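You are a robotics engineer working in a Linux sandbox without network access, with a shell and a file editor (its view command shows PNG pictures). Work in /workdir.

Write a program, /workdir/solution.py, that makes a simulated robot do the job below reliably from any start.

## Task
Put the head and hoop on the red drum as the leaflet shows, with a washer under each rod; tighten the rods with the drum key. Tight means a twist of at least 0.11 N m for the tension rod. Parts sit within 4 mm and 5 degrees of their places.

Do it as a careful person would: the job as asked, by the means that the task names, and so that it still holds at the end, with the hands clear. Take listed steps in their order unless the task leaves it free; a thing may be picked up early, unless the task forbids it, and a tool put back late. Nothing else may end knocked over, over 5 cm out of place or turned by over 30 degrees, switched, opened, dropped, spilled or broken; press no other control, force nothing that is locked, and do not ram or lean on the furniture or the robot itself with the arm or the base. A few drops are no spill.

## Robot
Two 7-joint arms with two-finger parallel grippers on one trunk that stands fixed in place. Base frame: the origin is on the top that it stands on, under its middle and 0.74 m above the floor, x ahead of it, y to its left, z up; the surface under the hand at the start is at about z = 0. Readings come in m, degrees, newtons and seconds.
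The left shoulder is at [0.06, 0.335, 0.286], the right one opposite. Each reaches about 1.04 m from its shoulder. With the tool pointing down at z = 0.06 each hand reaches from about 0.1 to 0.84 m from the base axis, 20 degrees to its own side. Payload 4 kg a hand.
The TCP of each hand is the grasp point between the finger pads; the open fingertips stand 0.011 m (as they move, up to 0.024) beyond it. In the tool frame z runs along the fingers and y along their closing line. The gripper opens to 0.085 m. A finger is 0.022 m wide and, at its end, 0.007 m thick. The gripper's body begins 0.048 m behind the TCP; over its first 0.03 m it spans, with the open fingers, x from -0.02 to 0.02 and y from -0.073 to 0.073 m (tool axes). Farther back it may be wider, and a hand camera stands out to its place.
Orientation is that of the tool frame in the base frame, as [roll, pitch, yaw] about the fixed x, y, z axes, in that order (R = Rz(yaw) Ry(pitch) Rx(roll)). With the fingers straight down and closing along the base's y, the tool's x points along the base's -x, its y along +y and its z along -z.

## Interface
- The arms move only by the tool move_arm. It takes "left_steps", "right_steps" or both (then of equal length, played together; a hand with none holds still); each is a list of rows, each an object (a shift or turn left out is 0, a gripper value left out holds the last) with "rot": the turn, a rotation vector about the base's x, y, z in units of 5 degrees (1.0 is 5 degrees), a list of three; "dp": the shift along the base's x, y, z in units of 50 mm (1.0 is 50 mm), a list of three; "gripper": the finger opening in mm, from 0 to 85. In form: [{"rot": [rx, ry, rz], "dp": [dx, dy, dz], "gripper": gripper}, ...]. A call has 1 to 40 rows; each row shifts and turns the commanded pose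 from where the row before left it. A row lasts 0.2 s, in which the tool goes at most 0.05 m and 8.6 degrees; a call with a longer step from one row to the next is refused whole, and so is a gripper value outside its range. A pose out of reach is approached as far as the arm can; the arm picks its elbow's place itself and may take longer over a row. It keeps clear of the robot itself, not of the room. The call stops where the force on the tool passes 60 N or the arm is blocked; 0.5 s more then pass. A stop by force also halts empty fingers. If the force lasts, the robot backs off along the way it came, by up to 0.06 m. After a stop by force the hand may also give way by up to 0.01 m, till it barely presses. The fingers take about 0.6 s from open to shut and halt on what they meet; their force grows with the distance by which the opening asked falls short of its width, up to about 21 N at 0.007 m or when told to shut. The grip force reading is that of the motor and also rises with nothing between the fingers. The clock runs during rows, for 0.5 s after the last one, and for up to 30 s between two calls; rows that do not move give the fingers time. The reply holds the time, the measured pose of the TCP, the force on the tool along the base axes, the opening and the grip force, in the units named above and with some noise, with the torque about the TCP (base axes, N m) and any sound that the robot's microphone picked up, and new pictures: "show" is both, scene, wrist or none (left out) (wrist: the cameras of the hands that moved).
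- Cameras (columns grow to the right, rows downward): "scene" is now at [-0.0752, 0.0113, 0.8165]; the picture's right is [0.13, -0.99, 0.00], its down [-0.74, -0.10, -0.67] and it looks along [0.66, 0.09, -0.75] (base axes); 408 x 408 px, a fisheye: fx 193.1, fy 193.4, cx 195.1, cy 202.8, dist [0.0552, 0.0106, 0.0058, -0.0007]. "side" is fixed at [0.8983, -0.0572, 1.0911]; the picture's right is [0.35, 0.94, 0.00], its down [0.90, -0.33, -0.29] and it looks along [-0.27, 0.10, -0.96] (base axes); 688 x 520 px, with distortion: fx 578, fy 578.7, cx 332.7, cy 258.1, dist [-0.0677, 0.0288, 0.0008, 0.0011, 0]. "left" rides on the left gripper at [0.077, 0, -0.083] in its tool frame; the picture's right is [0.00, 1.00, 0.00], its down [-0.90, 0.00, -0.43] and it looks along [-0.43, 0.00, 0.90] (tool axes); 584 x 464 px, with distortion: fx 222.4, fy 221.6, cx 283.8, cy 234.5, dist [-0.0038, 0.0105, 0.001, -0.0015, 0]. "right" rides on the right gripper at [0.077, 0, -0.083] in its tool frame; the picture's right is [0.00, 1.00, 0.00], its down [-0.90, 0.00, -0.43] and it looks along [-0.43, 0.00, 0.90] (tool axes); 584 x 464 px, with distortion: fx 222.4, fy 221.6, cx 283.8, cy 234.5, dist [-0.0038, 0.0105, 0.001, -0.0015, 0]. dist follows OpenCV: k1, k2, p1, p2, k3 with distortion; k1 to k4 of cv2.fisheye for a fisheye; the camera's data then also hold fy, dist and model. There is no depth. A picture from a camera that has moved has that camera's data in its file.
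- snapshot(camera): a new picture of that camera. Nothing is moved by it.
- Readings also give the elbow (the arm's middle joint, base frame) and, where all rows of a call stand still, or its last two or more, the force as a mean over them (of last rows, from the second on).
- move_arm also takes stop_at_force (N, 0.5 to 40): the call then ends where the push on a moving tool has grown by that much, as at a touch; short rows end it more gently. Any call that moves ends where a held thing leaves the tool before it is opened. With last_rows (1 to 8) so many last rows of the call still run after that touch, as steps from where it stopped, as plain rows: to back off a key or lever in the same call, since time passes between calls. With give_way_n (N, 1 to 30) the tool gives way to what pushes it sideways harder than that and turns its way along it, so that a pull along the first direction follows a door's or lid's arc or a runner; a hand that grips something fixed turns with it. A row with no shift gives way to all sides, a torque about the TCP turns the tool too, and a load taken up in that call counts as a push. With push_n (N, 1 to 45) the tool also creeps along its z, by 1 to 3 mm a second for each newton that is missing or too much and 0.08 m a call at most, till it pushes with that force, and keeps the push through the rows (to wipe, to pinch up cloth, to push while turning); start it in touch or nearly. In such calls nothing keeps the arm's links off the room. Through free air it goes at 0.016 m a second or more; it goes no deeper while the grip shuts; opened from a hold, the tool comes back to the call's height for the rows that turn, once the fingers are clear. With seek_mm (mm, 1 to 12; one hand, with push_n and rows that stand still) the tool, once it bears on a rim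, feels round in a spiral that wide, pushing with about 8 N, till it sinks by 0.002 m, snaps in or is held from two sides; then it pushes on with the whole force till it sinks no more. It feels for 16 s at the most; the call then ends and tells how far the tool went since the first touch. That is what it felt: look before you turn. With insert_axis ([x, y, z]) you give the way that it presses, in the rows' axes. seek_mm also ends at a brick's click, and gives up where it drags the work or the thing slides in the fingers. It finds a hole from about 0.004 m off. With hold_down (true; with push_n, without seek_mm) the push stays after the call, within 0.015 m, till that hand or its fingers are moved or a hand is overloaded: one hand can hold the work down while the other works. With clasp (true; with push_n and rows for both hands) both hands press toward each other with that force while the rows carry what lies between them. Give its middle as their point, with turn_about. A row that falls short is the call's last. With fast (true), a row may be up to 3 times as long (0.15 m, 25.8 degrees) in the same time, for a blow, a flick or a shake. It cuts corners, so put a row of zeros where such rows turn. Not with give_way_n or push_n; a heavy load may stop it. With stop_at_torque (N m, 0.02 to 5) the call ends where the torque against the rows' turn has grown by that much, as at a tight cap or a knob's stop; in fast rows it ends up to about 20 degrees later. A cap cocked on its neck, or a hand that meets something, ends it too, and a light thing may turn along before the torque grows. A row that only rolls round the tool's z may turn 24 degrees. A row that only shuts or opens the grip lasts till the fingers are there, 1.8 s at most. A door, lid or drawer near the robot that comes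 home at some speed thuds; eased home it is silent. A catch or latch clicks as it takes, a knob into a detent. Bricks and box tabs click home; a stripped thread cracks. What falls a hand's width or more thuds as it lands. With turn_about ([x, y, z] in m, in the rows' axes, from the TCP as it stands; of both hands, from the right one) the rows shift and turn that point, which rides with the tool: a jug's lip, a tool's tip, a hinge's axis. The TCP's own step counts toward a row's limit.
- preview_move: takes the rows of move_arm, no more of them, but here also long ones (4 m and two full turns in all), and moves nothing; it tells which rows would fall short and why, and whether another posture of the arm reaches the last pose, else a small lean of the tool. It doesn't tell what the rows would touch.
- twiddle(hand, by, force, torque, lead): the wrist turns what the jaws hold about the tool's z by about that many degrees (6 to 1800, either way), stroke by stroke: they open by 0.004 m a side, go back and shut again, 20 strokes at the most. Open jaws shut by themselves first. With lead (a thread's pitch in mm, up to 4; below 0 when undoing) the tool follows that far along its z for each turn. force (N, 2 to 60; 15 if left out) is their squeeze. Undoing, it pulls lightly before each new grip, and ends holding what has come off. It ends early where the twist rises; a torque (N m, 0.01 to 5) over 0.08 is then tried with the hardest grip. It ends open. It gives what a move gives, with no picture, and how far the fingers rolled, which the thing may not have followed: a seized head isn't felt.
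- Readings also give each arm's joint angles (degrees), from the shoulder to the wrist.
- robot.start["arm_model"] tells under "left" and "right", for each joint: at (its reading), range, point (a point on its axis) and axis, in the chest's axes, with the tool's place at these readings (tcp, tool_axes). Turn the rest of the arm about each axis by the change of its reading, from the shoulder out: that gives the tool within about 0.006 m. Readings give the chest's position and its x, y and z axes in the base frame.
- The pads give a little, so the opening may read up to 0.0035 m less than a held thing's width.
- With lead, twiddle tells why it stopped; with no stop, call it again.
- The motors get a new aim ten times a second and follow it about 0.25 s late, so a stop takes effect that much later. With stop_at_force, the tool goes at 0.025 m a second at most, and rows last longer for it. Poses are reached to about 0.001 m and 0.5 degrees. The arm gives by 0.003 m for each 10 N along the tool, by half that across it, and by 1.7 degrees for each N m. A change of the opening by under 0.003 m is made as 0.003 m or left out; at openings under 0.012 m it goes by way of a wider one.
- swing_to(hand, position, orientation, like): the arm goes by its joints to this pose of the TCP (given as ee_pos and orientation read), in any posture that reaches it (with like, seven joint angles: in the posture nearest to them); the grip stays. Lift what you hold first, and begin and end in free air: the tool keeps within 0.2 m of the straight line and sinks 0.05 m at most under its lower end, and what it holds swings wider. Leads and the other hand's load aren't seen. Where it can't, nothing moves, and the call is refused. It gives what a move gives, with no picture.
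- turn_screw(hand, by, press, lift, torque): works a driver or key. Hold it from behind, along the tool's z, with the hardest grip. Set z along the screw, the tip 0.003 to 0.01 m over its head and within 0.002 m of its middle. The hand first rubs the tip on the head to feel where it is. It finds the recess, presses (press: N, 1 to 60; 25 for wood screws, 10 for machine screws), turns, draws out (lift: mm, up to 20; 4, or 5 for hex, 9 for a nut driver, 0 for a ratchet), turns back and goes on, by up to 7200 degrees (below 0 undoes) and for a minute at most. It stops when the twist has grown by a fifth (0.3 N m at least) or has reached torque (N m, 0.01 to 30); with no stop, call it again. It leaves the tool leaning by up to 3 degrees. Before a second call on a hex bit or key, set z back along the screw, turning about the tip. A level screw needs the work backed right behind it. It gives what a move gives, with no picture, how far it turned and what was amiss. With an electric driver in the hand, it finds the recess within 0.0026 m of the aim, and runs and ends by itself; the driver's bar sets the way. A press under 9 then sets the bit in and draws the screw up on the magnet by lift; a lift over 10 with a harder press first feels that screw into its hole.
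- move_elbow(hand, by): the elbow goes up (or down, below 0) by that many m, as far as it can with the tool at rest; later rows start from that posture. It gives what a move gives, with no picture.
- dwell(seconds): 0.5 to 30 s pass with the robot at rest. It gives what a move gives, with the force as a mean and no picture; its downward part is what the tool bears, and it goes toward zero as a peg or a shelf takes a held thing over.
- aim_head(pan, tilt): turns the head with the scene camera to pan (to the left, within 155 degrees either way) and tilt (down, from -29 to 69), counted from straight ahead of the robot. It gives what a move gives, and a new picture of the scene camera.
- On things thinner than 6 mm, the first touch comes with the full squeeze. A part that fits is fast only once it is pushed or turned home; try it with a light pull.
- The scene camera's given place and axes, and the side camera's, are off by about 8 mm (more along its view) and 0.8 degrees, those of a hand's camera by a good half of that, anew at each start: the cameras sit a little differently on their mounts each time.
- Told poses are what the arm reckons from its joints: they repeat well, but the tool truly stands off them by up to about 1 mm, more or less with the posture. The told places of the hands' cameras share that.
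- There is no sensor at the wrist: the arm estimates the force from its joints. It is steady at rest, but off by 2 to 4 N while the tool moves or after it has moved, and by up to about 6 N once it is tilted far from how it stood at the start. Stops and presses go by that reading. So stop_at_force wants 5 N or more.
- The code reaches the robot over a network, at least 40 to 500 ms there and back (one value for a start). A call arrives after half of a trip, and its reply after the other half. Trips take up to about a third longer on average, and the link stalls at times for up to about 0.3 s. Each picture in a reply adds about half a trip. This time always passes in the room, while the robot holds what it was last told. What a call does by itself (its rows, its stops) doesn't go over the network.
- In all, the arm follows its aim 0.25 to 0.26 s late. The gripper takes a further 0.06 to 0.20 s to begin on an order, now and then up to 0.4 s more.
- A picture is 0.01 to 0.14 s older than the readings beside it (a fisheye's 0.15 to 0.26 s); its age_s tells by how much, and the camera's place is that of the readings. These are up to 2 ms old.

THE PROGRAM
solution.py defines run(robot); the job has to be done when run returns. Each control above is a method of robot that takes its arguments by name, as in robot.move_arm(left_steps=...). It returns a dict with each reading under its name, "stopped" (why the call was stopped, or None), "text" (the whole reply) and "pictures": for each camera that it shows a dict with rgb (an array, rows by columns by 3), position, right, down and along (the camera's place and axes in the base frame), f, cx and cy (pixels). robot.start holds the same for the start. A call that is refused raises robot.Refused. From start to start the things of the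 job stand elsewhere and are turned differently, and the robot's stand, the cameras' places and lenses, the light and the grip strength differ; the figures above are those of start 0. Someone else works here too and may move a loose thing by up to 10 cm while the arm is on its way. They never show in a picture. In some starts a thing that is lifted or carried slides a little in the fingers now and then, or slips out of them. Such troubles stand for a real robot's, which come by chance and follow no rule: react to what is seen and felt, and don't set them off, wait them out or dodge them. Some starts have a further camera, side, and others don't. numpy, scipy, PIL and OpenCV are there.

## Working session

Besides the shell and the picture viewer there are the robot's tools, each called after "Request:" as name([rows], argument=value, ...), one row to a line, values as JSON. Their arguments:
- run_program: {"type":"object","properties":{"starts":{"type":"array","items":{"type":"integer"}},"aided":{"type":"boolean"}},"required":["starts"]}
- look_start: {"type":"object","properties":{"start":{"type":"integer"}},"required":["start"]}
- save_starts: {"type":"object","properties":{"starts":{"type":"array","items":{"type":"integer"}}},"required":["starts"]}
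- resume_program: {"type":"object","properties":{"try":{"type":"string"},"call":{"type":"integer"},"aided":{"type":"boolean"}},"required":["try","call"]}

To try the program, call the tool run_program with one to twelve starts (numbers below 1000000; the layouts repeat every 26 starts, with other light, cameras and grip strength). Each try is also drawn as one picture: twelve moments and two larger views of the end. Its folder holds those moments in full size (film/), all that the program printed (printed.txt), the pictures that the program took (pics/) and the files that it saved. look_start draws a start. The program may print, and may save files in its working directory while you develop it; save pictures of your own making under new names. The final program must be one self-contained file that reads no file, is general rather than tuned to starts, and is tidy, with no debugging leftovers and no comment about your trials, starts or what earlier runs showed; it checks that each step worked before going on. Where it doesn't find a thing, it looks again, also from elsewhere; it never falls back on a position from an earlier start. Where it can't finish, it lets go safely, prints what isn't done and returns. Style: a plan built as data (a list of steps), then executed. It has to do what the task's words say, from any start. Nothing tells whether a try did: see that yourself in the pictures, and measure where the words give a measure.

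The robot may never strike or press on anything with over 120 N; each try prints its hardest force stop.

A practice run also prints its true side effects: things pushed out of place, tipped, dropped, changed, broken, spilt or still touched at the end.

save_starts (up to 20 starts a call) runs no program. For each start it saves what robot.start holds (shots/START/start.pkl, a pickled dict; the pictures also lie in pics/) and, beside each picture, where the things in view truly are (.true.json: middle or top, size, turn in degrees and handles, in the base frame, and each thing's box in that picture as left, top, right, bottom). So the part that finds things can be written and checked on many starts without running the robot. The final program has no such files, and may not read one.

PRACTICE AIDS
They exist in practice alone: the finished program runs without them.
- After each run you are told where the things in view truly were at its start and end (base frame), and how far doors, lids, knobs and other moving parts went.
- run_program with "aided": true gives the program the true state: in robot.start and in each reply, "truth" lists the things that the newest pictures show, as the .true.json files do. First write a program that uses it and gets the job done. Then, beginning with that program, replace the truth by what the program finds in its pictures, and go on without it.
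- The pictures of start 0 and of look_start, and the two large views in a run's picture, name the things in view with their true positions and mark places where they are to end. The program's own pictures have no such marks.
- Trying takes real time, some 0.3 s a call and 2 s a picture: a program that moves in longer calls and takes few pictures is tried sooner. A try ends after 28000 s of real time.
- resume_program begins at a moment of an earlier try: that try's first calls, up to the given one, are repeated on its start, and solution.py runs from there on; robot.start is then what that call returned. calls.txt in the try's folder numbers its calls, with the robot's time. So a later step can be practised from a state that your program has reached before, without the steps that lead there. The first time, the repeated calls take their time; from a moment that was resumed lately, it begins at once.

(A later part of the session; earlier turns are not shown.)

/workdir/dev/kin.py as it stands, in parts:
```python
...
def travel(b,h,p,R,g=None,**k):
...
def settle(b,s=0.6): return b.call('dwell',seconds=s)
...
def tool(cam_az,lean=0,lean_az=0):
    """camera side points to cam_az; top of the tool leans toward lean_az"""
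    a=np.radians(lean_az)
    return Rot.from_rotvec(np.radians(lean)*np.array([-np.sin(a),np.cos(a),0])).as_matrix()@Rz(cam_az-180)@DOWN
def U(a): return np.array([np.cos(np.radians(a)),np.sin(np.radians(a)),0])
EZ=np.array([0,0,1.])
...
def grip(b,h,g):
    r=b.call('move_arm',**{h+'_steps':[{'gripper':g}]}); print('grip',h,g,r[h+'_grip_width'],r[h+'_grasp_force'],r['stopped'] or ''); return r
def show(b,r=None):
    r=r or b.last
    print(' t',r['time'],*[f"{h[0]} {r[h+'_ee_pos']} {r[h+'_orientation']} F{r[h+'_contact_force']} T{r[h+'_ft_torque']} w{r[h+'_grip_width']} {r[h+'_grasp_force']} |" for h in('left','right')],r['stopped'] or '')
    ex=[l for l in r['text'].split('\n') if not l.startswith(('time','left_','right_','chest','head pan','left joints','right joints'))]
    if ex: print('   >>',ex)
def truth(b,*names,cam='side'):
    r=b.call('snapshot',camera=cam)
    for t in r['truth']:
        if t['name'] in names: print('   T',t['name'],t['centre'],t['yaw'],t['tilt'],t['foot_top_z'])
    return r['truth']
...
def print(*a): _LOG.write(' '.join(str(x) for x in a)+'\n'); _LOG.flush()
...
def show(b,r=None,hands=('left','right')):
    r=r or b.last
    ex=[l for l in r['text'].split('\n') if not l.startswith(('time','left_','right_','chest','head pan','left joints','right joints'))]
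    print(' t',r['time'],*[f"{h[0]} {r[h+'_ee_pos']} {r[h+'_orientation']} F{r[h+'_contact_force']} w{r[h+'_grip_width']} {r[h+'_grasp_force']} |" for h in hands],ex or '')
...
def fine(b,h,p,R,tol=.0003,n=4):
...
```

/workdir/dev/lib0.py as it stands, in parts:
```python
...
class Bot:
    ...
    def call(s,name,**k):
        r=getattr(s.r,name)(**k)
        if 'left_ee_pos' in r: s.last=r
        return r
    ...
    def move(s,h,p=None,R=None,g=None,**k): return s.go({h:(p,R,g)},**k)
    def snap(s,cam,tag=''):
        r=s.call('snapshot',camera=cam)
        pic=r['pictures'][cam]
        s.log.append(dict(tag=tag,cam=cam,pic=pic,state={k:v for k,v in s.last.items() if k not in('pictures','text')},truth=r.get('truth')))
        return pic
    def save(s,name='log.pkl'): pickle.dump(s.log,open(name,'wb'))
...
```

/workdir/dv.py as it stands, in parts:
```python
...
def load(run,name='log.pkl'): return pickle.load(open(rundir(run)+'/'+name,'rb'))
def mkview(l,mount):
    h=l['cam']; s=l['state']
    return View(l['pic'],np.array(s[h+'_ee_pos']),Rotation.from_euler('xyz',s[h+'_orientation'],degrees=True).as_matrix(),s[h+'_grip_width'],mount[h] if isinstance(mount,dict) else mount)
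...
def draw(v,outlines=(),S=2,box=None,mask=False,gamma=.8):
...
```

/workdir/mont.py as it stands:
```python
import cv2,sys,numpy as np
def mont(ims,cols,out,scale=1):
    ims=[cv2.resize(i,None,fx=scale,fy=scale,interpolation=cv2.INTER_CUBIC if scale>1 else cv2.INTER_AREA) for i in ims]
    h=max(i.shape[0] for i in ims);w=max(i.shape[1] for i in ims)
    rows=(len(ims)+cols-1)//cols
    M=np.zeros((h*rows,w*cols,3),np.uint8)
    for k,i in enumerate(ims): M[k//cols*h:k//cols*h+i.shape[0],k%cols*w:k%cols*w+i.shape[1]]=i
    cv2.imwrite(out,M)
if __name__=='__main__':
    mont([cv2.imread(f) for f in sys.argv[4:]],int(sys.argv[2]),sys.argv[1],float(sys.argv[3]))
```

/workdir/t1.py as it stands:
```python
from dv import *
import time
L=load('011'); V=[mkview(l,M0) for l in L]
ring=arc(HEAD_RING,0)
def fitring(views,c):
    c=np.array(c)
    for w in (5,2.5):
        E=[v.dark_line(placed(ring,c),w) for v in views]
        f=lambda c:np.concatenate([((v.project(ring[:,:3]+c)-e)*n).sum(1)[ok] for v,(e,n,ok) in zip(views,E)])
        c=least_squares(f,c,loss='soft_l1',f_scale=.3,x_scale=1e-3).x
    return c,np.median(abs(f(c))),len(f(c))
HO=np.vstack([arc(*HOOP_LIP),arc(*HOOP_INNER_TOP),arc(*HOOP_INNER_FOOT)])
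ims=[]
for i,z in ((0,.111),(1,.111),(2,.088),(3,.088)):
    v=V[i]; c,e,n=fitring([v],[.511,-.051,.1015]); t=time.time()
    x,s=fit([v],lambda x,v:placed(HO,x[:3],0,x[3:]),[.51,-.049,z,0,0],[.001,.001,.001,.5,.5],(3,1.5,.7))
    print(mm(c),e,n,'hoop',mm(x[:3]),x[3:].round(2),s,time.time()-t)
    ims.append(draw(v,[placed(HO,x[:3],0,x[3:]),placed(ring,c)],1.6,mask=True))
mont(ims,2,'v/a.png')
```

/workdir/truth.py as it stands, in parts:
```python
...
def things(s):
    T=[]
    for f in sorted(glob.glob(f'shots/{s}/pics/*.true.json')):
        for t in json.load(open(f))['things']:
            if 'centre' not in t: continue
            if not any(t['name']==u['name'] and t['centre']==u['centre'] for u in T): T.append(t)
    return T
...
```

```bash
cd /workdir; cat dev/lib0.py dev/kin.py; cat dev/e8.py
```

```text
import numpy as np, cv2, pickle
from scipy.spatial.transform import Rotation as Rot
DOWN=np.diag([-1.,1,-1])
def Rz(d): return Rot.from_euler('z',d,degrees=True).as_matrix()
def Ry(d): return Rot.from_euler('y',d,degrees=True).as_matrix()
def Rx(d): return Rot.from_euler('x',d,degrees=True).as_matrix()
class Bot:
    def __init__(s,robot):
        s.r=robot; s.last=robot.start; s.n=0; s.log=[]
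    def pose(s,h):
        return np.array(s.last[h+'_ee_pos'],float), Rot.from_euler('xyz',s.last[h+'_orientation'],degrees=True).as_matrix()
    def call(s,name,**k):
        r=getattr(s.r,name)(**k)
        if 'left_ee_pos' in r: s.last=r
        return r
    def rows(s,p0,R0,p,R,grip,n):
        w=Rot.from_matrix(R@R0.T).as_rotvec(degrees=True)
        out=[]
        for i in range(n):
            row={'dp':[float(x) for x in (p-p0)/n/0.05],'rot':[float(x) for x in w/n/5]}
            if grip is not None: row['gripper']=grip
            out.append(row)
        return out
    def go(s,tg,step=0.04,rstep=8,**k):
        n=1; P={}
        for h,(p,R,g) in tg.items():
            p0,R0=s.pose(h)
            p=p0 if p is None else np.array(p,float); R=R0 if R is None else R
            P[h]=(p0,R0,p,R,g)
            n=max(n,int(np.ceil(np.linalg.norm(p-p0)/step)),int(np.ceil(np.degrees(Rot.from_matrix(R@R0.T).magnitude())/rstep)))
        n=min(n,40)
        r=s.call('move_arm',**{h+'_steps':s.rows(*P[h],n) for h in P},**k)
        for h in P:
            p,R=s.pose(h)
            print(f"t={r['time']:.1f}",h,'at',p,'err',np.round((p-P[h][2])*1000,1),round(np.degrees(Rot.from_matrix(R@P[h][3].T).magnitude()),2),'F',r[h+'_contact_force'],'w',r[h+'_grip_width'],r[h+'_grasp_force'],r['stopped'] or '')
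        return r
    def move(s,h,p=None,R=None,g=None,**k): return s.go({h:(p,R,g)},**k)
    def snap(s,cam,tag=''):
        r=s.call('snapshot',camera=cam)
        pic=r['pictures'][cam]
        s.log.append(dict(tag=tag,cam=cam,pic=pic,state={k:v for k,v in s.last.items() if k not in('pictures','text')},truth=r.get('truth')))
        return pic
    def save(s,name='log.pkl'): pickle.dump(s.log,open(name,'wb'))
def look_pose(target,dist,yaw,pitch):
    """tool pose whose camera looks at target; pitch = tool rotation about its y"""
    R=Rz(yaw)@Ry(pitch)@DOWN
    al=R@np.array([-0.43,0,0.903])
    c=np.array(target)-al*dist
    return c-R@np.array([0.077,0,-0.083]),R
def tr(start,name): return [t for t in start['truth'] if t['name']==name] if isinstance(start['truth'],list) else [t for t in start['truth']['things'] if t['name']==name]
class Kin:
    def __init__(s,m,chest):
        s.at=np.array(m['at']); s.lo,s.hi=np.array(m['range']).T
        s.P=np.array(m['point'])+chest; s.A=np.array(m['axis']); s.A/=np.linalg.norm(s.A,axis=1)[:,None]
        s.tcp=np.array(m['tcp'])+chest; s.R=Rot.from_matrix(np.array(m['tool_axes']).T).as_matrix()
    def fk(s,q):
        R=np.eye(3); t=np.zeros(3); P=[];A=[]
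        Rs=Rot.from_rotvec(s.A*np.radians(q-s.at)[:,None]).as_matrix()
        for i in range(7):
            P.append(R@s.P[i]+t); A.append(R@s.A[i])
            t=t+R@(s.P[i]-Rs[i]@s.P[i]); R=R@Rs[i]
        return R@s.tcp+t,R@s.R,np.array(P),np.array(A)
    def ik(s,q,p,R,it=12):
        q=np.array(q,float)
        for _ in range(it):
            p0,R0,P,A=s.fk(q)
            e=np.r_[p-p0,0.3*Rot.from_matrix(R@R0.T).as_rotvec()]
            if np.linalg.norm(e)<2e-4: break
            J=np.vstack([np.cross(A,p0-P).T,0.3*A.T])
            q+=np.degrees(J.T@np.linalg.solve(J@J.T+1e-4*np.eye(6),e))
            q[3]=max(q[3],3)
        return q,np.linalg.norm(e)
def yaw_tilt(R):
    """R = tilt @ Rz(yaw) @ DOWN with tilt about a level axis"""
    z=R[:,2]; ax=np.cross([0,0,-1.],z); n=np.linalg.norm(ax)
    w=ax/n*np.arctan2(n,-z[2]) if n>1e-9 else np.zeros(3)
    M=Rot.from_rotvec(-w).as_matrix()@R@DOWN
    return np.degrees(np.arctan2(M[1,0],M[0,0])),w
def path(p0,R0,p,R,extra,step=0.04,rstep=8):
    y0,w0=yaw_tilt(R0); y1,w1=yaw_tilt(R); dy=(y1-y0+180)%360-180+extra
    n=max(1,int(np.ceil(np.linalg.norm(p-p0)/step)),int(np.ceil(np.hypot(dy,1.5*np.degrees(np.linalg.norm(w1-w0)))/rstep)))
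    return [(p0+(p-p0)*u,Rot.from_rotvec(w0+(w1-w0)*u).as_matrix()@Rz(y0+dy*u)@DOWN) for u in np.arange(1,n+1)/n]
def travel(b,h,p,R,g=None,**k):
    kin=Kin(b.r.start['arm_model'][h],np.array(b.r.start['chest position'])) if 'arm_model' in b.r.start else Kin(MODEL[h],np.array([0,0,0.2858]))
    p0,R0=b.pose(h); p=np.array(p,float); best=None
    for extra in (0,360,-360):
        q=np.array(b.last[h+'_joint angles']); P=path(p0,R0,p,R,extra); worst=0
        for pp,RR in P:
            q,e=kin.ik(q,pp,RR,4); worst=max(worst,abs(q[6]))
        c=max(worst,176)*10+len(P)
        if best is None or c<best[0]: best=(c,P,q)
    P=[(p0,R0)]+best[1]; rows=[]
    for (a,A),(c,C) in zip(P,P[1:]): rows+=b.rows(a,A,c,C,g,1)
    for i in range(0,len(rows),40): r=b.call('move_arm',**{h+'_steps':rows[i:i+40]},**k)
    pp,RR=b.pose(h)
    print(f"t={r['time']:.1f}",h,'at',pp,'err',np.round((pp-p)*1000,1),round(np.degrees(Rot.from_matrix(RR@R.T).magnitude()),2),'F',r[h+'_contact_force'],r['stopped'] or '')
    return r
def settle(b,s=0.6): return b.call('dwell',seconds=s)
MODEL={'left': {'at': [-2.07, 12.24, -29.08, 87.53, 5.95, 81.84, 152.6], 'range': [[-175.0, 175.0], [-126.0, 126.0], [-175.0, 175.0], [2.0, 145.0], [-175.0, 175.0], [-117.0, 117.0], [-175.0, 175.0]], 'point': [[0.06, 0.33, -0.1283], [0.0598, 0.3354, 0.0], [0.1041, 0.3434, 0.2056], [0.1459, 0.3393, 0.4119], [0.3264, 0.239, 0.3827], [0.4194, 0.1907, 0.3676], [0.4192, 0.1906, 0.2001]], 'axis': [[0.0, 0.0, -1.0], [-0.0362, 0.9993, 0.0], [0.2119, 0.0077, 0.9773], [0.4431, 0.8905, -0.103], [0.8794, -0.4541, -0.143], [0.4587, 0.8886, -0.0005], [-0.0012, 0.0, -1.0]], 'slides': [False, False, False, False, False, False, False], 'tcp': [0.419, 0.1906, 0.0581], 'tool_axes': [[-1.0, -0.0017, 0.0012], [-0.0017, 1.0, 0.0001], [-0.0012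, 0.0, -1.0]]}, 'right': {'at': [-21.36, 33.44, -61.72, 82.85, 29.43, 80.99, 139.18], 'range': [[-175.0, 175.0], [-126.0, 126.0], [-175.0, 175.0], [2.0, 145.0], [-175.0, 175.0], [-117.0, 117.0], [-175.0, 175.0]], 'point': [[0.06, -0.33, -0.1283], [0.058, -0.335, 0.0], [0.1637, -0.3832, 0.1756], [0.2684, -0.4209, 0.3542], [0.4209, -0.2817, 0.325], [0.5, -0.2131, 0.3086], [0.5, -0.2129, 0.1411]], 'axis': [[0.0, 0.0, 1.0], [0.3642, 0.9313, 0.0], [-0.5132, 0.2007, -0.8345], [-0.5119, 0.7088, 0.4853], [-0.7474, -0.646, 0.1552], [-0.6539, 0.7566, -0.0001], [-0.0012, -0.0008, 1.0]], 'slides': [False, False, False, False, False, False, False], 'tcp': [0.5002, -0.2127, -0.0009], 'tool_axes': [[-1.0, -0.0003, -0.0012], [-0.0003, 1.0, 0.0008], [0.0012, 0.0008, -1.0]]}}
def tool(cam_az,lean=0,lean_az=0):
    """camera side points to cam_az; top of the tool leans toward lean_az"""
    a=np.radians(lean_az)
    return Rot.from_rotvec(np.radians(lean)*np.array([-np.sin(a),np.cos(a),0])).as_matrix()@Rz(cam_az-180)@DOWN
def U(a): return np.array([np.cos(np.radians(a)),np.sin(np.radians(a)),0])
EZ=np.array([0,0,1.])
def tip(w): return 0.011+np.sqrt(.05715**2-(w/2-.0049)**2)-.043
def grip(b,h,g):
    r=b.call('move_arm',**{h+'_steps':[{'gripper':g}]}); print('grip',h,g,r[h+'_grip_width'],r[h+'_grasp_force'],r['stopped'] or ''); return r
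def show(b,r=None):
    r=r or b.last
    print(' t',r['time'],*[f"{h[0]} {r[h+'_ee_pos']} {r[h+'_orientation']} F{r[h+'_contact_force']} T{r[h+'_ft_torque']} w{r[h+'_grip_width']} {r[h+'_grasp_force']} |" for h in('left','right')],r['stopped'] or '')
    ex=[l for l in r['text'].split('\n') if not l.startswith(('time','left_','right_','chest','head pan','left joints','right joints'))]
    if ex: print('   >>',ex)
def truth(b,*names,cam='side'):
    r=b.call('snapshot',camera=cam)
    for t in r['truth']:
        if t['name'] in names: print('   T',t['name'],t['centre'],t['yaw'],t['tilt'],t['foot_top_z'])
    return r['truth']
_LOG=open('out.txt','w')
def print(*a): _LOG.write(' '.join(str(x) for x in a)+'\n'); _LOG.flush()
def tip(w): return 0.011+(np.sqrt(.05715**2-(w/2-.0049)**2)-.043)*.95
def show(b,r=None,hands=('left','right')):
    r=r or b.last
    ex=[l for l in r['text'].split('\n') if not l.startswith(('time','left_','right_','chest','head pan','left joints','right joints'))]
    print(' t',r['time'],*[f"{h[0]} {r[h+'_ee_pos']} {r[h+'_orientation']} F{r[h+'_contact_force']} w{r[h+'_grip_width']} {r[h+'_grasp_force']} |" for h in hands],ex or '')
def carry(b,d,n,turn=0,push=10,**k):
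    mid=(b.pose('left')[0]+b.pose('right')[0])/2-b.pose('right')[0]
    rows=[{'dp':list(map(float,np.array(d)/n/.05)),'rot':[0,0,turn/n/5]}]*n
    r=b.call('move_arm',left_steps=rows,right_steps=rows,clasp=True,push_n=push,turn_about=list(map(float,mid)),**k); show(b); truth(b,'drum hoop')
def fine(b,h,p,R,tol=.0003,n=4):
    p=np.array(p,float)
    for i in range(n):
        p0,R0=b.pose(h); e=p-p0
        if np.linalg.norm(e[:2])<tol and abs(e[2])<.0007: break
        w=Rot.from_matrix(R@R0.T).as_rotvec(degrees=True)
        b.call('move_arm',**{h+'_steps':[{'dp':list(map(float,(e*.8+EZ*.002)/.05)),'rot':list(map(float,w/5*.5))},{},{'dp':[0,0,-.04]}]})
    print('fine',i,np.round((b.pose(h)[0]-p)*1000,1))
def run(robot):
    b=Bot(robot); b.call('dwell',seconds=.5)
    S=np.array([.5107,-.0496,0])
    carry(b,[-.0103,-.0036,-.012],12,turn=1)
    b.snap('left');b.snap('right')
    carry(b,[0,0,-.032],25,stop_at_force=7)
    b.snap('left');b.snap('right')
    al=145
    b.go({h:(b.pose(h)[0]+U(a)*.012,None,None) for h,a in (('left',al),('right',al+180))},step=.002); truth(b,'drum hoop','drum shell','drum head')
    b.go({h:(b.pose(h)[0]+EZ*.1,None,None) for h in ('left','right')}); truth(b,'drum hoop','drum shell','drum head')
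    travel(b,'left',[.45,.35,.3],tool(0))
    for a in (-55,35,-145):
        c=S+U(a)*.123
        travel(b,'right',c+EZ*.2,tool(a),g=30)
        travel(b,'right',c+EZ*.15,tool(a)); b.snap('right',f'ear{a}')
        travel(b,'right',c+EZ*.15-U(a)*.075,tool(a)); b.snap('right',f'eartop{a}')
        travel(b,'right',c+EZ*.2,tool(a))
    b.save()
```

View /workdir/start0/pics/000_side.png

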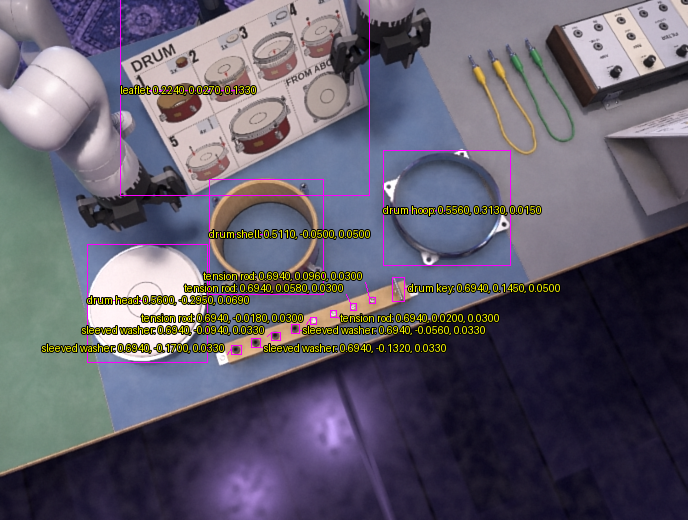

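```bash
cd /workdir; cat truth.py; python3 -c "
from truth import *
import json
t=things(0)
for k in (t if isinstance(t,list) else t.values()): print(k)
" | cut -c1-330; ls runs/011_start0 runs/011_start0/film; cat runs/011_start0/out.txt | cut -c1-260; tail -5 runs/011_start0/calls.txt; cat dev/e3.py dev/e4.py dev/e5.py dev/e6.py dev/e7.py
```

```text
import json,glob,pickle,os
def things(s):
    T=[]
    for f in sorted(glob.glob(f'shots/{s}/pics/*.true.json')):
        for t in json.load(open(f))['things']:
            if 'centre' not in t: continue
            if not any(t['name']==u['name'] and t['centre']==u['centre'] for u in T): T.append(t)
    return T
if __name__=='__main__':
  for s in range(26):
    st=pickle.load(open(f'shots/{s}/start.pkl','rb'))
    print('---',s,len(st['pictures']),st['left_ee_pos'],st['right_ee_pos'],st['chest position'])
    T=things(s)
    for n in sorted(set(t['name'] for t in T)):
        L=sorted([t for t in T if t['name']==n],key=lambda t:t['centre'][1])
        print('  ',n,L[0].get('size'),L[0].get('foot_top_z'),[(*t['centre'][:2],t.get('yaw')) for t in (L if len(L)==1 else [L[0],L[-1]])],len(L))
{'name': 'drum shell', 'centre': [0.511, -0.05, 0.05], 'size': [0.198, 0.198, 0.1], 'yaw': 80.0, 'tilt': 0, 'foot_top_z': [0.0, 0.1], 'box': [76, 170, 217, 290]}
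{'name': 'drum head', 'centre': [0.56, -0.295, 0.069], 'size': [0.216, 0.216, 0.018], 'yaw': 90.0, 'tilt': 0, 'foot_top_z': [0.06, 0.078], 'box': [-22, 202, 92, 305]}
{'name': 'drum hoop', 'centre': [0.556, 0.313, 0.015], 'size': [0.224, 0.224, 0.03], 'yaw': -84.0, 'tilt': 0, 'foot_top_z': [0.0, 0.03], 'box': [288, 190, 397, 290]}
{'name': 'sleeved washer', 'centre': [0.694, -0.17, 0.033], 'size': [0.014, 0.014, 0.011], 'yaw': 90.0, 'tilt': 0, 'foot_top_z': [0.027, 0.038], 'box': [121, 297, 131, 304]}
{'name': 'sleeved washer', 'centre': [0.694, -0.132, 0.033], 'size': [0.014, 0.014, 0.011], 'yaw': 90.0, 'tilt': 0, 'foot_top_z': [0.027, 0.038], 'box': [139, 297, 147, 304]}
{'name': 'sleeved washer', 'centre': [0.694, -0.094, 0.033], 'size': [0.014, 0.014, 0.011], 'yaw': 90.0, 'tilt': 0, 'foot_top_z': [0.027, 0.038], 'box': [155, 297, 163, 304]}
{'name': 'sleeved washer', 'centre': [0.694, -0.056, 0.033], 'size': [0.014, 0.014, 0.011], 'yaw': 90.0, 'tilt': 0, 'foot_top_z': [0.027, 0.038]}
{'name': 'tension rod', 'centre': [0.694, -0.018, 0.03], 'size': [0.011, 0.011, 0.06], 'yaw': 90.0, 'tilt': 0, 'foot_top_z': [0.0, 0.06]}
{'name': 'tension rod', 'centre': [0.694, 0.02, 0.03], 'size': [0.011, 0.011, 0.06], 'yaw': 90.0, 'tilt': 0, 'foot_top_z': [0.0, 0.06], 'box': [204, 298, 211, 310]}
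{'name': 'tension rod', 'centre': [0.694, 0.058, 0.03], 'size': [0.011, 0.011, 0.06], 'yaw': 90.0, 'tilt': 0, 'foot_top_z': [0.0, 0.06], 'box': [222, 298, 228, 310]}
{'name': 'tension rod', 'centre': [0.694, 0.096, 0.03], 'size': [0.011, 0.011, 0.06], 'yaw': 90.0, 'tilt': 0, 'foot_top_z': [0.0, 0.06], 'box': [238, 298, 244, 310]}
{'name': 'leaflet', 'centre': [0.224, 0.027, 0.133], 'size': [0.42, 0.193, 0.265], 'yaw': 100.0, 'tilt': 0, 'foot_top_z': [0.0, 0.265], 'box': [-35, -16, 329, 142]}
{'name': 'drum key', 'centre': [0.694, 0.145, 0.05], 'size': [0.046, 0.012, 0.04], 'yaw': -180.0, 'tilt': 0, 'foot_top_z': [0.03, 0.07], 'box': [260, 298, 267, 319]}
runs/011_start0:
calls.txt
film
film.png
log.pkl
out.txt
pics
printed.txt
solution.py

runs/011_start0/film:
00_117s.png
01_124s.png
02_124s.png
03_134s.png
04_141s.png
05_149s.png
06_149s.png
07_158s.png
08_167s.png
09_176s.png
10_176s.png
11_178s.png
 t 140.9 l [0.412, 0.0213, 0.1489] [-179.9, -13.5, -34.5] F[-6.2, 8.1, -2.3] w0.0405 1.4 | r [0.6089, -0.119, 0.1525] [180.0, -14.0, 145.0] F[7.1, -5.8, -0.8] w0.0405 1.0 | 
   T drum hoop [0.51, -0.049, 0.126] -10.0 2 [0.107, 0.144]
 t 145.7 l [0.411, 0.0216, 0.1255] [-179.9, -13.4, -34.5] F[0.4, 0.1, -0.1] w0.04 0.1 | r [0.6087, -0.1188, 0.1321] [-179.9, -13.9, 145.1] F[0.4, 0.4, 1.5] w0.04 0.2 | ["stopped in row 20 (right hand): the force on the tool changed by as much as was asked; the
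   T drum hoop [0.51, -0.049, 0.103] -10.0 3 [0.081, 0.125]
t=147.9 left at [0.4018 0.028  0.1256] err [ 0.6 -0.5  0.1] 0.14 F [1.0, 0.2, -0.4] w 0.04 0.1 
t=147.9 right at [ 0.6183 -0.1253  0.1317] err [-0.2  0.4 -0.4] 0.14 F [-1.3, 0.1, -1.1] w 0.04 0.0 
   T drum shell [0.511, -0.05, 0.05] 80.0 0 [0.0, 0.1]
   T drum head [0.511, -0.051, 0.093] 90.0 0 [0.084, 0.102]
   T drum hoop [0.51, -0.049, 0.103] -10.0 3 [0.081, 0.125]
t=149.3 left at [0.4019 0.0288 0.2258] err [0.1 0.8 0.2] 0.0 F [0.6, 0.3, 0.2] w 0.04 0.0 
t=149.3 right at [ 0.6179 -0.1258  0.2325] err [-0.4 -0.5  0.8] 0.12 F [-0.1, 1.7, -0.6] w 0.04 0.1 
   T drum shell [0.511, -0.05, 0.05] 80.0 0 [0.0, 0.1]
   T drum head [0.511, -0.051, 0.093] 90.0 0 [0.084, 0.102]
   T drum hoop [0.51, -0.049, 0.103] -10.0 3 [0.081, 0.125]
t=151.9 left at [0.4495 0.3504 0.2995] err [-0.5  0.4 -0.5] 0.17 F [0.8, -0.1, -0.5] 
t=157.7 right at [ 0.582  -0.1495  0.2017] err [0.8 0.9 1.7] 0.35 F [0.0, 1.5, 0.6] 
t=158.7 right at [ 0.5811 -0.1506  0.1486] err [-0.1 -0.2 -1.4] 0.22 F [0.3, 0.5, -0.7] 
t=159.8 right at [ 0.5387 -0.0881  0.1512] err [0.5 0.8 1.2] 0.3 F [-0.8, 0.8, -1.2] 
t=161.0 right at [ 0.5807 -0.1516  0.1994] err [-0.5 -1.2 -0.6] 0.5 F [-0.2, 1.1, -1.0] 
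t=164.2 right at [0.6123 0.0217 0.1996] err [ 0.8  0.8 -0.4] 0.41 F [0.4, 1.4, -0.5] 
t=165.1 right at [0.6116 0.0212 0.1507] err [0.1 0.3 0.7] 0.51 F [0.1, -0.2, -0.2] 
t=167.0 right at [ 0.55   -0.0213  0.149 ] err [-0.   0.8 -1. ] 0.24 F [-0.2, 0.8, 0.1] 
t=169.0 right at [0.6116 0.0201 0.2012] err [ 0.1 -0.8  1.2] 0.25 F [-0.3, 1.0, -0.7] 
t=174.2 right at [ 0.409  -0.1206  0.1991] err [-0.9 -0.5 -0.9] 0.24 F [1.4, 1.6, -0.6] 
t=175.2 right at [ 0.4094 -0.1198  0.1494] err [-0.5  0.3 -0.6] 0.3 F [0.7, 0.2, -0.7] 
t=176.2 right at [ 0.4714 -0.077   0.15  ] err [0.  0.1 0. ] 0.46 F [-0.1, 1.4, -1.1] 
t=178.3 right at [ 0.4109 -0.1201  0.2   ] err [1. 0. 0.] 0.3 F [0.6, 1.1, 0.7] 
140 175.2 s move_arm
141 175.2 s snapshot
142 176.2 s move_arm
143 176.3 s snapshot
144 178.3 s move_arm
def run(robot):
    b=Bot(robot)
    H=np.array(tr(robot.start,'drum head')[0]['centre']); S=np.array(tr(robot.start,'drum shell')[0]['centre']); O=np.array(tr(robot.start,'drum hoop')[0]['centre'])
    travel(b,'left',[0.45,0.3,0.3],tool(0))
    travel(b,'right',[0.5,-0.5,0.2],tool(135))
    for w in (85,50,14,0):
        travel(b,'right',[0.5,-0.5,0.035],tool(135),g=w); settle(b,1); show(b)
        b.move('right',[0.5,-0.5,0.005],stop_at_force=6,step=.002); show(b); settle(b); show(b); print('model',tip(w/1000))
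    travel(b,'right',[0.5,-0.5,0.2],tool(135))
    al=140; lean=15; w=.04
    def poses(c,al,zb,gap):
        out={}
        for h,a in (('left',al),('right',al+180)):
            R=tool(a+180,lean,a)
            contact=np.array([c[0],c[1],zb])+U(a)*(np.sqrt(.1085**2-(w/2)**2)+gap)
            out[h]=(contact-R@np.array([0.011,0,tip(w)-.006]),R,40)
        return out
    P=poses(H,al,0.16,.006)
    travel(b,'right',*P['right']); travel(b,'left',*P['left'])
    b.go(poses(H,al,0.06,.006)); settle(b); show(b)
    b.go(poses(H,al,0.06,.001),step=.002); settle(b); show(b)
    b.snap('left');b.snap('right');b.snap('side')
    def carry(d,n,**k):
        mid=(b.pose('left')[0]+b.pose('right')[0])/2-b.pose('right')[0]
        rows=[{'dp':list(map(float,np.array(d)/n/.05))}]*n
        r=b.call('move_arm',left_steps=rows,right_steps=rows,clasp=True,push_n=8,turn_about=list(map(float,mid)),**k); show(b); truth(b,'drum head','drum shell')
    carry([0,0,0],6)
    carry([0,0,.07],10)
    b.snap('left');b.snap('right')
    carry([S[0]-H[0],S[1]-H[1],0],15)
    b.snap('left');b.snap('right')
    carry([0,0,-.03],10)
    carry([0,0,-.022],15,stop_at_force=6)
    settle(b); show(b)
    b.snap('left');b.snap('right')
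    b.go({h:(b.pose(h)[0]+U(a)*.008,None,None) for h,a in (('left',al),('right',al+180))},step=.002); truth(b,'drum head','drum shell')
    b.go({h:(b.pose(h)[0]+EZ*.1,None,None) for h in ('left','right')}); truth(b,'drum head','drum shell')
    b.save()
def run(robot):
    b=Bot(robot)
    S=np.array([.5107,-.0496,0]); O=np.array([.5556,.3134,0])
    travel(b,'right',[0.6,-0.2,0.2],tool(-45))
    p0=b.pose('right')[0]; out=[]
    for d in [(0,0,0)]*2+[(.0003,0,0)]*8+[(-.0003,0,0)]*8+[(0,.0003,0)]*8+[(0,-.0003,0)]*8:
        b.call('move_arm',right_steps=[{'dp':[x/.05 for x in d]}]); out.append(np.round((b.pose('right')[0]-p0)*1e4).astype(int).tolist())
    print(out)
    lean=15; w=.04
    def poses(c,al,zb,gap):
        out={}
        for h,a in (('left',al),('right',al+180)):
            R=tool(a+180,lean,a)
            contact=np.array([c[0],c[1],zb])+U(a)*(np.sqrt(.109**2-(w/2)**2)+gap)
            out[h]=(contact-R@np.array([0.011,0,tip(w)-.007]),R,40)
        return out
    al=70
    P=poses(O,al,0.18,.006)
    travel(b,'left',*P['left']); travel(b,'right',*P['right'])
    b.go(poses(O,al,0.028,.006)); show(b)
    b.go(poses(O,al,0.028,.001),step=.002); show(b)
    b.snap('left');b.snap('right');b.snap('side')
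    def carry(d,n,turn=0,**k):
        mid=(b.pose('left')[0]+b.pose('right')[0])/2-b.pose('right')[0]
        rows=[{'dp':list(map(float,np.array(d)/n/.05)),'rot':[0,0,turn/n/5]}]*n
        r=b.call('move_arm',left_steps=rows,right_steps=rows,clasp=True,push_n=10,turn_about=list(map(float,mid)),**k); show(b); truth(b,'drum hoop','drum head')
    carry([0,0,0],6)
    carry([0,0,.125],15)
    b.snap('left');b.snap('right')
    carry([S[0]-O[0],S[1]-O[1],0],25,turn=74)
    b.snap('left');b.snap('right')
    carry([0,0,-.018],10)
    b.snap('left');b.snap('right')
    carry([0,0,-.026],15,stop_at_force=6)
    b.snap('left');b.snap('right')
    al+=74
    b.go({h:(b.pose(h)[0]+U(a)*.010,None,None) for h,a in (('left',al),('right',al+180))},step=.002); truth(b,'drum hoop','drum shell')
    b.go({h:(b.pose(h)[0]+EZ*.1,None,None) for h in ('left','right')}); truth(b,'drum hoop','drum shell')
    b.save()
def run(robot):
    b=Bot(robot); b.call('dwell',seconds=.5)
    S=np.array([.5107,-.0496,0]); O=np.array([.5556,.3134,0])
    def carry(d,n,turn=0,**k):
        mid=(b.pose('left')[0]+b.pose('right')[0])/2-b.pose('right')[0]
        rows=[{'dp':list(map(float,np.array(d)/n/.05)),'rot':[0,0,turn/n/5]}]*n
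        r=b.call('move_arm',left_steps=rows,right_steps=rows,clasp=True,push_n=10,turn_about=list(map(float,mid)),**k); show(b); truth(b,'drum hoop'); print(np.linalg.norm(b.pose('left')[0]-b.pose('right')[0]),r['left_joint angles'],r['right_joint angles'])
    for i in range(6): carry((S-O)/6,12,turn=74/6)
    b.snap('left');b.snap('right')
    b.save()
def run(robot):
    b=Bot(robot); b.call('dwell',seconds=.5)
    S=np.array([.5107,-.0496,0]); O=np.array([.5556,.3134,0])
    a=96
    R=tool(a-90); p=O+U(a)*.1065
    travel(b,'left',p+EZ*.12,R,g=25); settle(b); show(b,hands=['left'])
    b.move('left',p+EZ*(.0195+tip(.005)),R); show(b,hands=['left'])
    grip(b,'left',0); show(b,hands=['left']); truth(b,'drum hoop'); b.snap('left')
    b.move('left',p+EZ*.07,R,step=.005); show(b,hands=['left']); truth(b,'drum hoop'); b.snap('left')
    b.move('left',p+EZ*.16,R,step=.01); settle(b,2); show(b,hands=['left']); truth(b,'drum hoop'); b.snap('left')
    b.save()
def run(robot):
    b=Bot(robot); b.call('dwell',seconds=.5)
    travel(b,'right',[0.62,-0.2,0.15],tool(-45))
    p0=b.pose('right')[0]
    def mv(*ds):
        b.call('move_arm',right_steps=[{'dp':[x/.05 for x in d]} for d in ds]); return np.round((b.pose('right')[0]-p0)*1e4).astype(int).tolist()
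    print('up-down with x creeping .2', [mv((0.0002,0,.005),(0,0,0),(0,0,-.005)) for i in range(10)])
    print('up-down with y creeping .2', [mv((0,0.0002,.005),(0,0,0),(0,0,-.005)) for i in range(10)])
    print('back-forth x creeping -.2', [mv((-0.0032,0,0),(0,0,0),(0.003,0,0)) for i in range(10)])
    print('back-forth y creeping -.2', [mv((0,-0.0032,0),(0,0,0),(0,0.003,0)) for i in range(10)])
    print('z steps 1mm', [mv((0,0,-.001)) for i in range(16)])
    print('z steps 2mm up', [mv((0,0,.002)) for i in range(8)])
    print('wait', [mv(*[(0,0,0)]*10) for i in range(3)])
    out=[]
    for i in range(10):
        b.call('move_arm',right_steps=[{'rot':[0,0,1]},{'rot':[0,0,-1],'dp':[.004,0,0]}]); out.append(np.round((b.pose('right')[0]-p0)*1e4).astype(int).tolist())
    print('twist creeping x',out)
```

```bash
cd /workdir; python3 t1.py; python3 - <<'E'
from dv import *
L=load('011')
for l in L: print(l['tag'],l['cam'])
print([t for t in L[-1]['truth']][:3])
E
```

```text
[510.9, -49.34, 99.88] 0.052401856666145594 90 hoop [510.55, -48.48, 110.33] [-1.97  0.21] 0.7494350204285052 0.15185785293579102
[510.62, -50.46, 100.79] 0.044510953825026206 90 hoop [510.93, -49.81, 110.98] [-1.22  1.51] 0.7506805893439534 0.13221120834350586
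[510.83, -49.11, 100.05] 0.06449080900405818 67 hoop [513.45, -49.99, 87.12] [0.26 1.26] 0.6535916776048191 0.13216757774353027
[510.65, -50.26, 101.01] 0.06995244612686122 90 hoop [510.92, -49.5, 88.87] [-1.6  -0.02] 0.7873412737835618 0.13324809074401855
 left
 right
 left
 right
ear-55 right
eartop-55 right
ear35 right
eartop35 right
ear-145 right
eartop-145 right
[{'name': 'drum shell', 'centre': [0.511, -0.05, 0.05], 'size': [0.198, 0.198, 0.1], 'yaw': 80.0, 'tilt': 0, 'foot_top_z': [0.0, 0.1]}, {'name': 'drum head', 'centre': [0.511, -0.051, 0.093], 'size': [0.216, 0.216, 0.018], 'yaw': 90.0, 'tilt': 0, 'foot_top_z': [0.084, 0.102]}, {'name': 'drum hoop', 'centre': [0.51, -0.049, 0.103], 'size': [0.224, 0.224, 0.03], 'yaw': -10.0, 'tilt': 3, 'foot_top_z': [0.081, 0.125]}]
```

```bash
cd /workdir; cat > dev/e9.py <<'E'
def run(robot):
    b=Bot(robot); b.call('dwell',seconds=.5)
    S=np.array([.5107,-.0496,0])
    try:
        open('/workdir/cal0.npy','rb').read(); print('can read files')
    except Exception as e: print('cannot read',e)
    travel(b,'right',S+U(-90)*.107+EZ*.2,tool(-90),g=0)
    for a in (-100,-10):
        c=S+U(a)*.107
        travel(b,'right',c+EZ*.165,tool(a),g=0); settle(b)
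        b.move('right',c+EZ*(.100+.024),step=.002,stop_at_force=12); show(b,hands=['right']); truth(b,'drum hoop')
        b.move('right',c+EZ*.17); truth(b,'drum hoop')
    W=np.array([.694,-.170,0])
    travel(b,'right',W+EZ*.17,tool(0),g=26); 
    b.move('right',W+EZ*.09,tool(0)); b.snap('right','w_above')
    fine(b,'right',W+EZ*.075,tool(0)); b.snap('right','w_near')
    b.move('right',W+EZ*(.0315+.024),tool(0),step=.004); show(b,hands=['right']); b.snap('right','w_at')
    grip(b,'right',0); show(b,hands=['right']); b.snap('right','w_held'); truth(b,'sleeved washer')
    b.move('right',W+EZ*.08,step=.004); b.snap('right','w_up');truth(b,'sleeved washer'); show(b,hands=['right'])
    b.move('right',W+EZ*.17)
    a=-55; c=S+U(a)*.123
    travel(b,'right',c+EZ*.17,tool(a)); b.snap('right','e_above')
    fine(b,'right',c+EZ*.135,tool(a)); b.snap('right','e_near');truth(b,'sleeved washer','drum hoop'); show(b,hands=['right'])
    b.save()
E
cat dev/lib0.py dev/kin.py dev/e9.py > solution.py
```

```text
(no output)
```

Request:
resume_program(try="runs/011_start0", call=144, aided=true)

```text
start 0: the program ran to its end; ended at 223 s after 36 calls; force stops 0; side effects: tom washer0 is still touched; picture: runs/012_start0/film.png
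truly, at the start (base frame, m): drum shell middle [0.511, -0.05, 0.05], turned 80.0 degrees; drum head middle [0.56, -0.295, 0.069], turned 90.0 degrees; drum hoop middle [0.556, 0.313, 0.015], turned -84.0 degrees; sleeved washer middle [0.694, -0.17, 0.033], turned 90.0 degrees; sleeved washer middle [0.694, -0.132, 0.033], turned 90.0 degrees; sleeved washer middle [0.694, -0.094, 0.033], turned 90.0 degrees; sleeved washer middle [0.694, -0.056, 0.033], turned 90.0 degrees; tension rod middle [0.694, -0.018, 0.03], turned 90.0 degrees; tension rod middle [0.694, 0.02, 0.03], turned 90.0 degrees; tension rod middle [0.694, 0.058, 0.03], turned 90.0 degrees; tension rod middle [0.694, 0.096, 0.03], turned 90.0 degrees; leaflet middle [0.224, 0.027, 0.133], turned 100.0 degrees; drum key middle [0.694, 0.145, 0.05], turned -180.0 degrees
truly, at the end (base frame, m): drum shell middle [0.511, -0.05, 0.05], turned 80.0 degrees; drum head middle [0.511, -0.051, 0.093], turned 90.0 degrees; drum hoop middle [0.51, -0.05, 0.098], turned -10.0 degrees; sleeved washer middle [0.582, -0.151, 0.113], turned 35.0 degrees; sleeved washer middle [0.694, -0.132, 0.033], turned 90.0 degrees; sleeved washer middle [0.694, -0.094, 0.033], turned 90.0 degrees; sleeved washer middle [0.694, -0.056, 0.033], turned 90.0 degrees; tension rod middle [0.694, -0.018, 0.03], turned 90.0 degrees; tension rod middle [0.694, 0.02, 0.03], turned 90.0 degrees; tension rod middle [0.694, 0.058, 0.03], turned 90.0 degrees; tension rod middle [0.694, 0.096, 0.03], turned 90.0 degrees; drum key middle [0.694, 0.145, 0.05], turned -180.0 degrees; yellow patch lead middle [0.415, 0.532, 0.004]; yellow patch plug middle [0.276, 0.508, 0.008], turned -90.0 degrees; yellow patch plug middle [0.276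, 0.556, 0.008], turned -90.0 degrees; leaflet middle [0.224, 0.027, 0.133], turned 100.0 degrees
```

```bash
cd /workdir; cat runs/012_start0/out.txt | cut -c1-220; python3 - <<'E'
from dv import *
L=load('012'); V=[mkview(l,M0) for l in L]
ims=[draw(v,[],2,(140,200,430,464)) for v in V]
mont(ims,3,'v/a.png')
print([l['tag'] for l in L])
E
```

```text
can read files
t=187.7 right at [ 0.5122 -0.1546  0.1998] err [ 1.5  2.  -0.2] 0.7 F [0.4, 0.1, -0.5] 
t=188.7 right at [ 0.4917 -0.1556  0.1651] err [-0.4 -0.6  0.1] 0.32 F [0.9, 1.2, 0.4] 
t=193.4 right at [ 0.4915 -0.1554  0.1449] err [-0.6 -0.4 20.9] 0.0 F [-1.7, 1.2, 3.0] w 0.0 17.0 stopped in row 15 (right hand): the force on the tool changed by as much as was asked; the commanded pose now lies on the 
 t 193.4 r [0.4915, -0.1554, 0.1449] [179.7, -0.1, -99.9] F[-1.7, 1.2, 3.0] w0.0 17.0 | ["stopped in row 15 (right hand): the force on the tool changed by as much as was asked; the commanded pose now lies on the row's li
   T drum hoop [0.51, -0.049, 0.103] -10.0 3 [0.081, 0.125]
t=194.3 right at [ 0.4931 -0.1548  0.1688] err [ 1.   0.2 -1.2] 0.0 F [1.4, 0.3, -0.5] w 0.0 17.1 
   T drum hoop [0.51, -0.049, 0.103] -10.0 3 [0.081, 0.125]
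t=197.6 right at [ 0.6153 -0.0682  0.1649] err [-0.8 -0.  -0.1] 0.41 F [-0.5, 0.2, 0.0] 
t=203.2 right at [ 0.6153 -0.0686  0.1367] err [-0.8 -0.4 12.7] 0.1 F [-1.6, 1.3, 0.2] w 0.0 11.3 stopped in row 20 (right hand): the force on the tool changed by as much as was asked; the commanded pose now lies on the 
 t 203.2 r [0.6153, -0.0686, 0.1367] [-179.8, 0.2, -9.8] F[-1.6, 1.3, 0.2] w0.0 11.3 | ["stopped in row 20 (right hand): the force on the tool changed by as much as was asked; the commanded pose now lies on the row's lin
   T drum hoop [0.51, -0.05, 0.098] -10.0 0 [0.083, 0.113]
t=204.0 right at [ 0.616  -0.0678  0.1696] err [-0.1  0.4 -0.4] 0.14 F [-0.7, 0.9, 0.8] w 0.0 16.8 
   T drum hoop [0.51, -0.05, 0.098] -10.0 0 [0.083, 0.113]
t=206.2 right at [ 0.6938 -0.1699  0.1711] err [-0.2  0.1  1.1] 0.36 F [-0.8, 2.1, -0.8] 
t=208.1 right at [ 0.6938 -0.1699  0.0901] err [-0.2  0.1  0.1] 0.3 F [-0.3, 1.2, -1.1] w 0.0259 0.0 
fine 3 [0.1 0.2 0.6]
t=213.5 right at [ 0.6933 -0.1694  0.0549] err [-0.7  0.6 -0.6] 0.14 F [-0.7, 1.6, -0.1] w 0.0259 0.0 
 t 213.5 r [0.6933, -0.1694, 0.0549] [-179.9, 0.0, -0.1] F[-0.7, 1.6, -0.1] w0.0259 0.0 | 
grip right 0 0.014 21.0 
 t 214.7 r [0.6934, -0.1694, 0.0553] [-179.9, 0.0, -0.1] F[-0.6, 1.6, 0.2] w0.014 21.0 | 
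   T sleeved washer [0.694, -0.17, 0.033] 90.0 0 [0.027, 0.038]
   T sleeved washer [0.694, -0.132, 0.033] 90.0 0 [0.027, 0.038]
   T sleeved washer [0.694, -0.094, 0.033] 90.0 0 [0.027, 0.038]
   T sleeved washer [0.694, -0.056, 0.033] 90.0 0 [0.027, 0.038]
t=216.8 right at [ 0.6943 -0.1704  0.0794] err [ 0.3 -0.4 -0.6] 0.0 F [-0.1, -0.5, -1.8] w 0.014 21.1 
   T sleeved washer [0.695, -0.171, 0.057] 90.0 0 [0.051, 0.062]
   T sleeved washer [0.694, -0.132, 0.033] 90.0 0 [0.027, 0.038]
   T sleeved washer [0.694, -0.094, 0.033] 90.0 0 [0.027, 0.038]
   T sleeved washer [0.694, -0.056, 0.033] 90.0 0 [0.027, 0.038]
 t 216.8 r [0.6943, -0.1704, 0.0794] [-179.9, 0.0, -0.1] F[-0.1, -0.5, -1.8] w0.014 21.1 | 
t=218.2 right at [ 0.6939 -0.1704  0.1705] err [-0.1 -0.4  0.5] 0.0 F [-0.9, 1.5, -0.2] w 0.014 21.1 
t=220.2 right at [ 0.5817 -0.1503  0.1699] err [ 0.5  0.1 -0.1] 0.14 F [-0.6, 1.0, -2.0] 
fine 2 [-0.   0.3  0.5]
   T drum hoop [0.51, -0.05, 0.098] -10.0 0 [0.083, 0.113]
   T sleeved washer [0.582, -0.151, 0.113] 35.0 0 [0.108, 0.119]
   T sleeved washer [0.694, -0.132, 0.033] 90.0 0 [0.027, 0.038]
   T sleeved washer [0.694, -0.094, 0.033] 90.0 0 [0.027, 0.038]
   T sleeved washer [0.694, -0.056, 0.033] 90.0 0 [0.027, 0.038]
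 t 222.5 r [0.5812, -0.1501, 0.1355] [179.7, 0.0, -54.9] F[0.4, 0.2, 1.3] w0.014 20.7 | 
['w_above', 'w_near', 'w_at', 'w_held', 'w_up', 'e_above', 'e_near']
```

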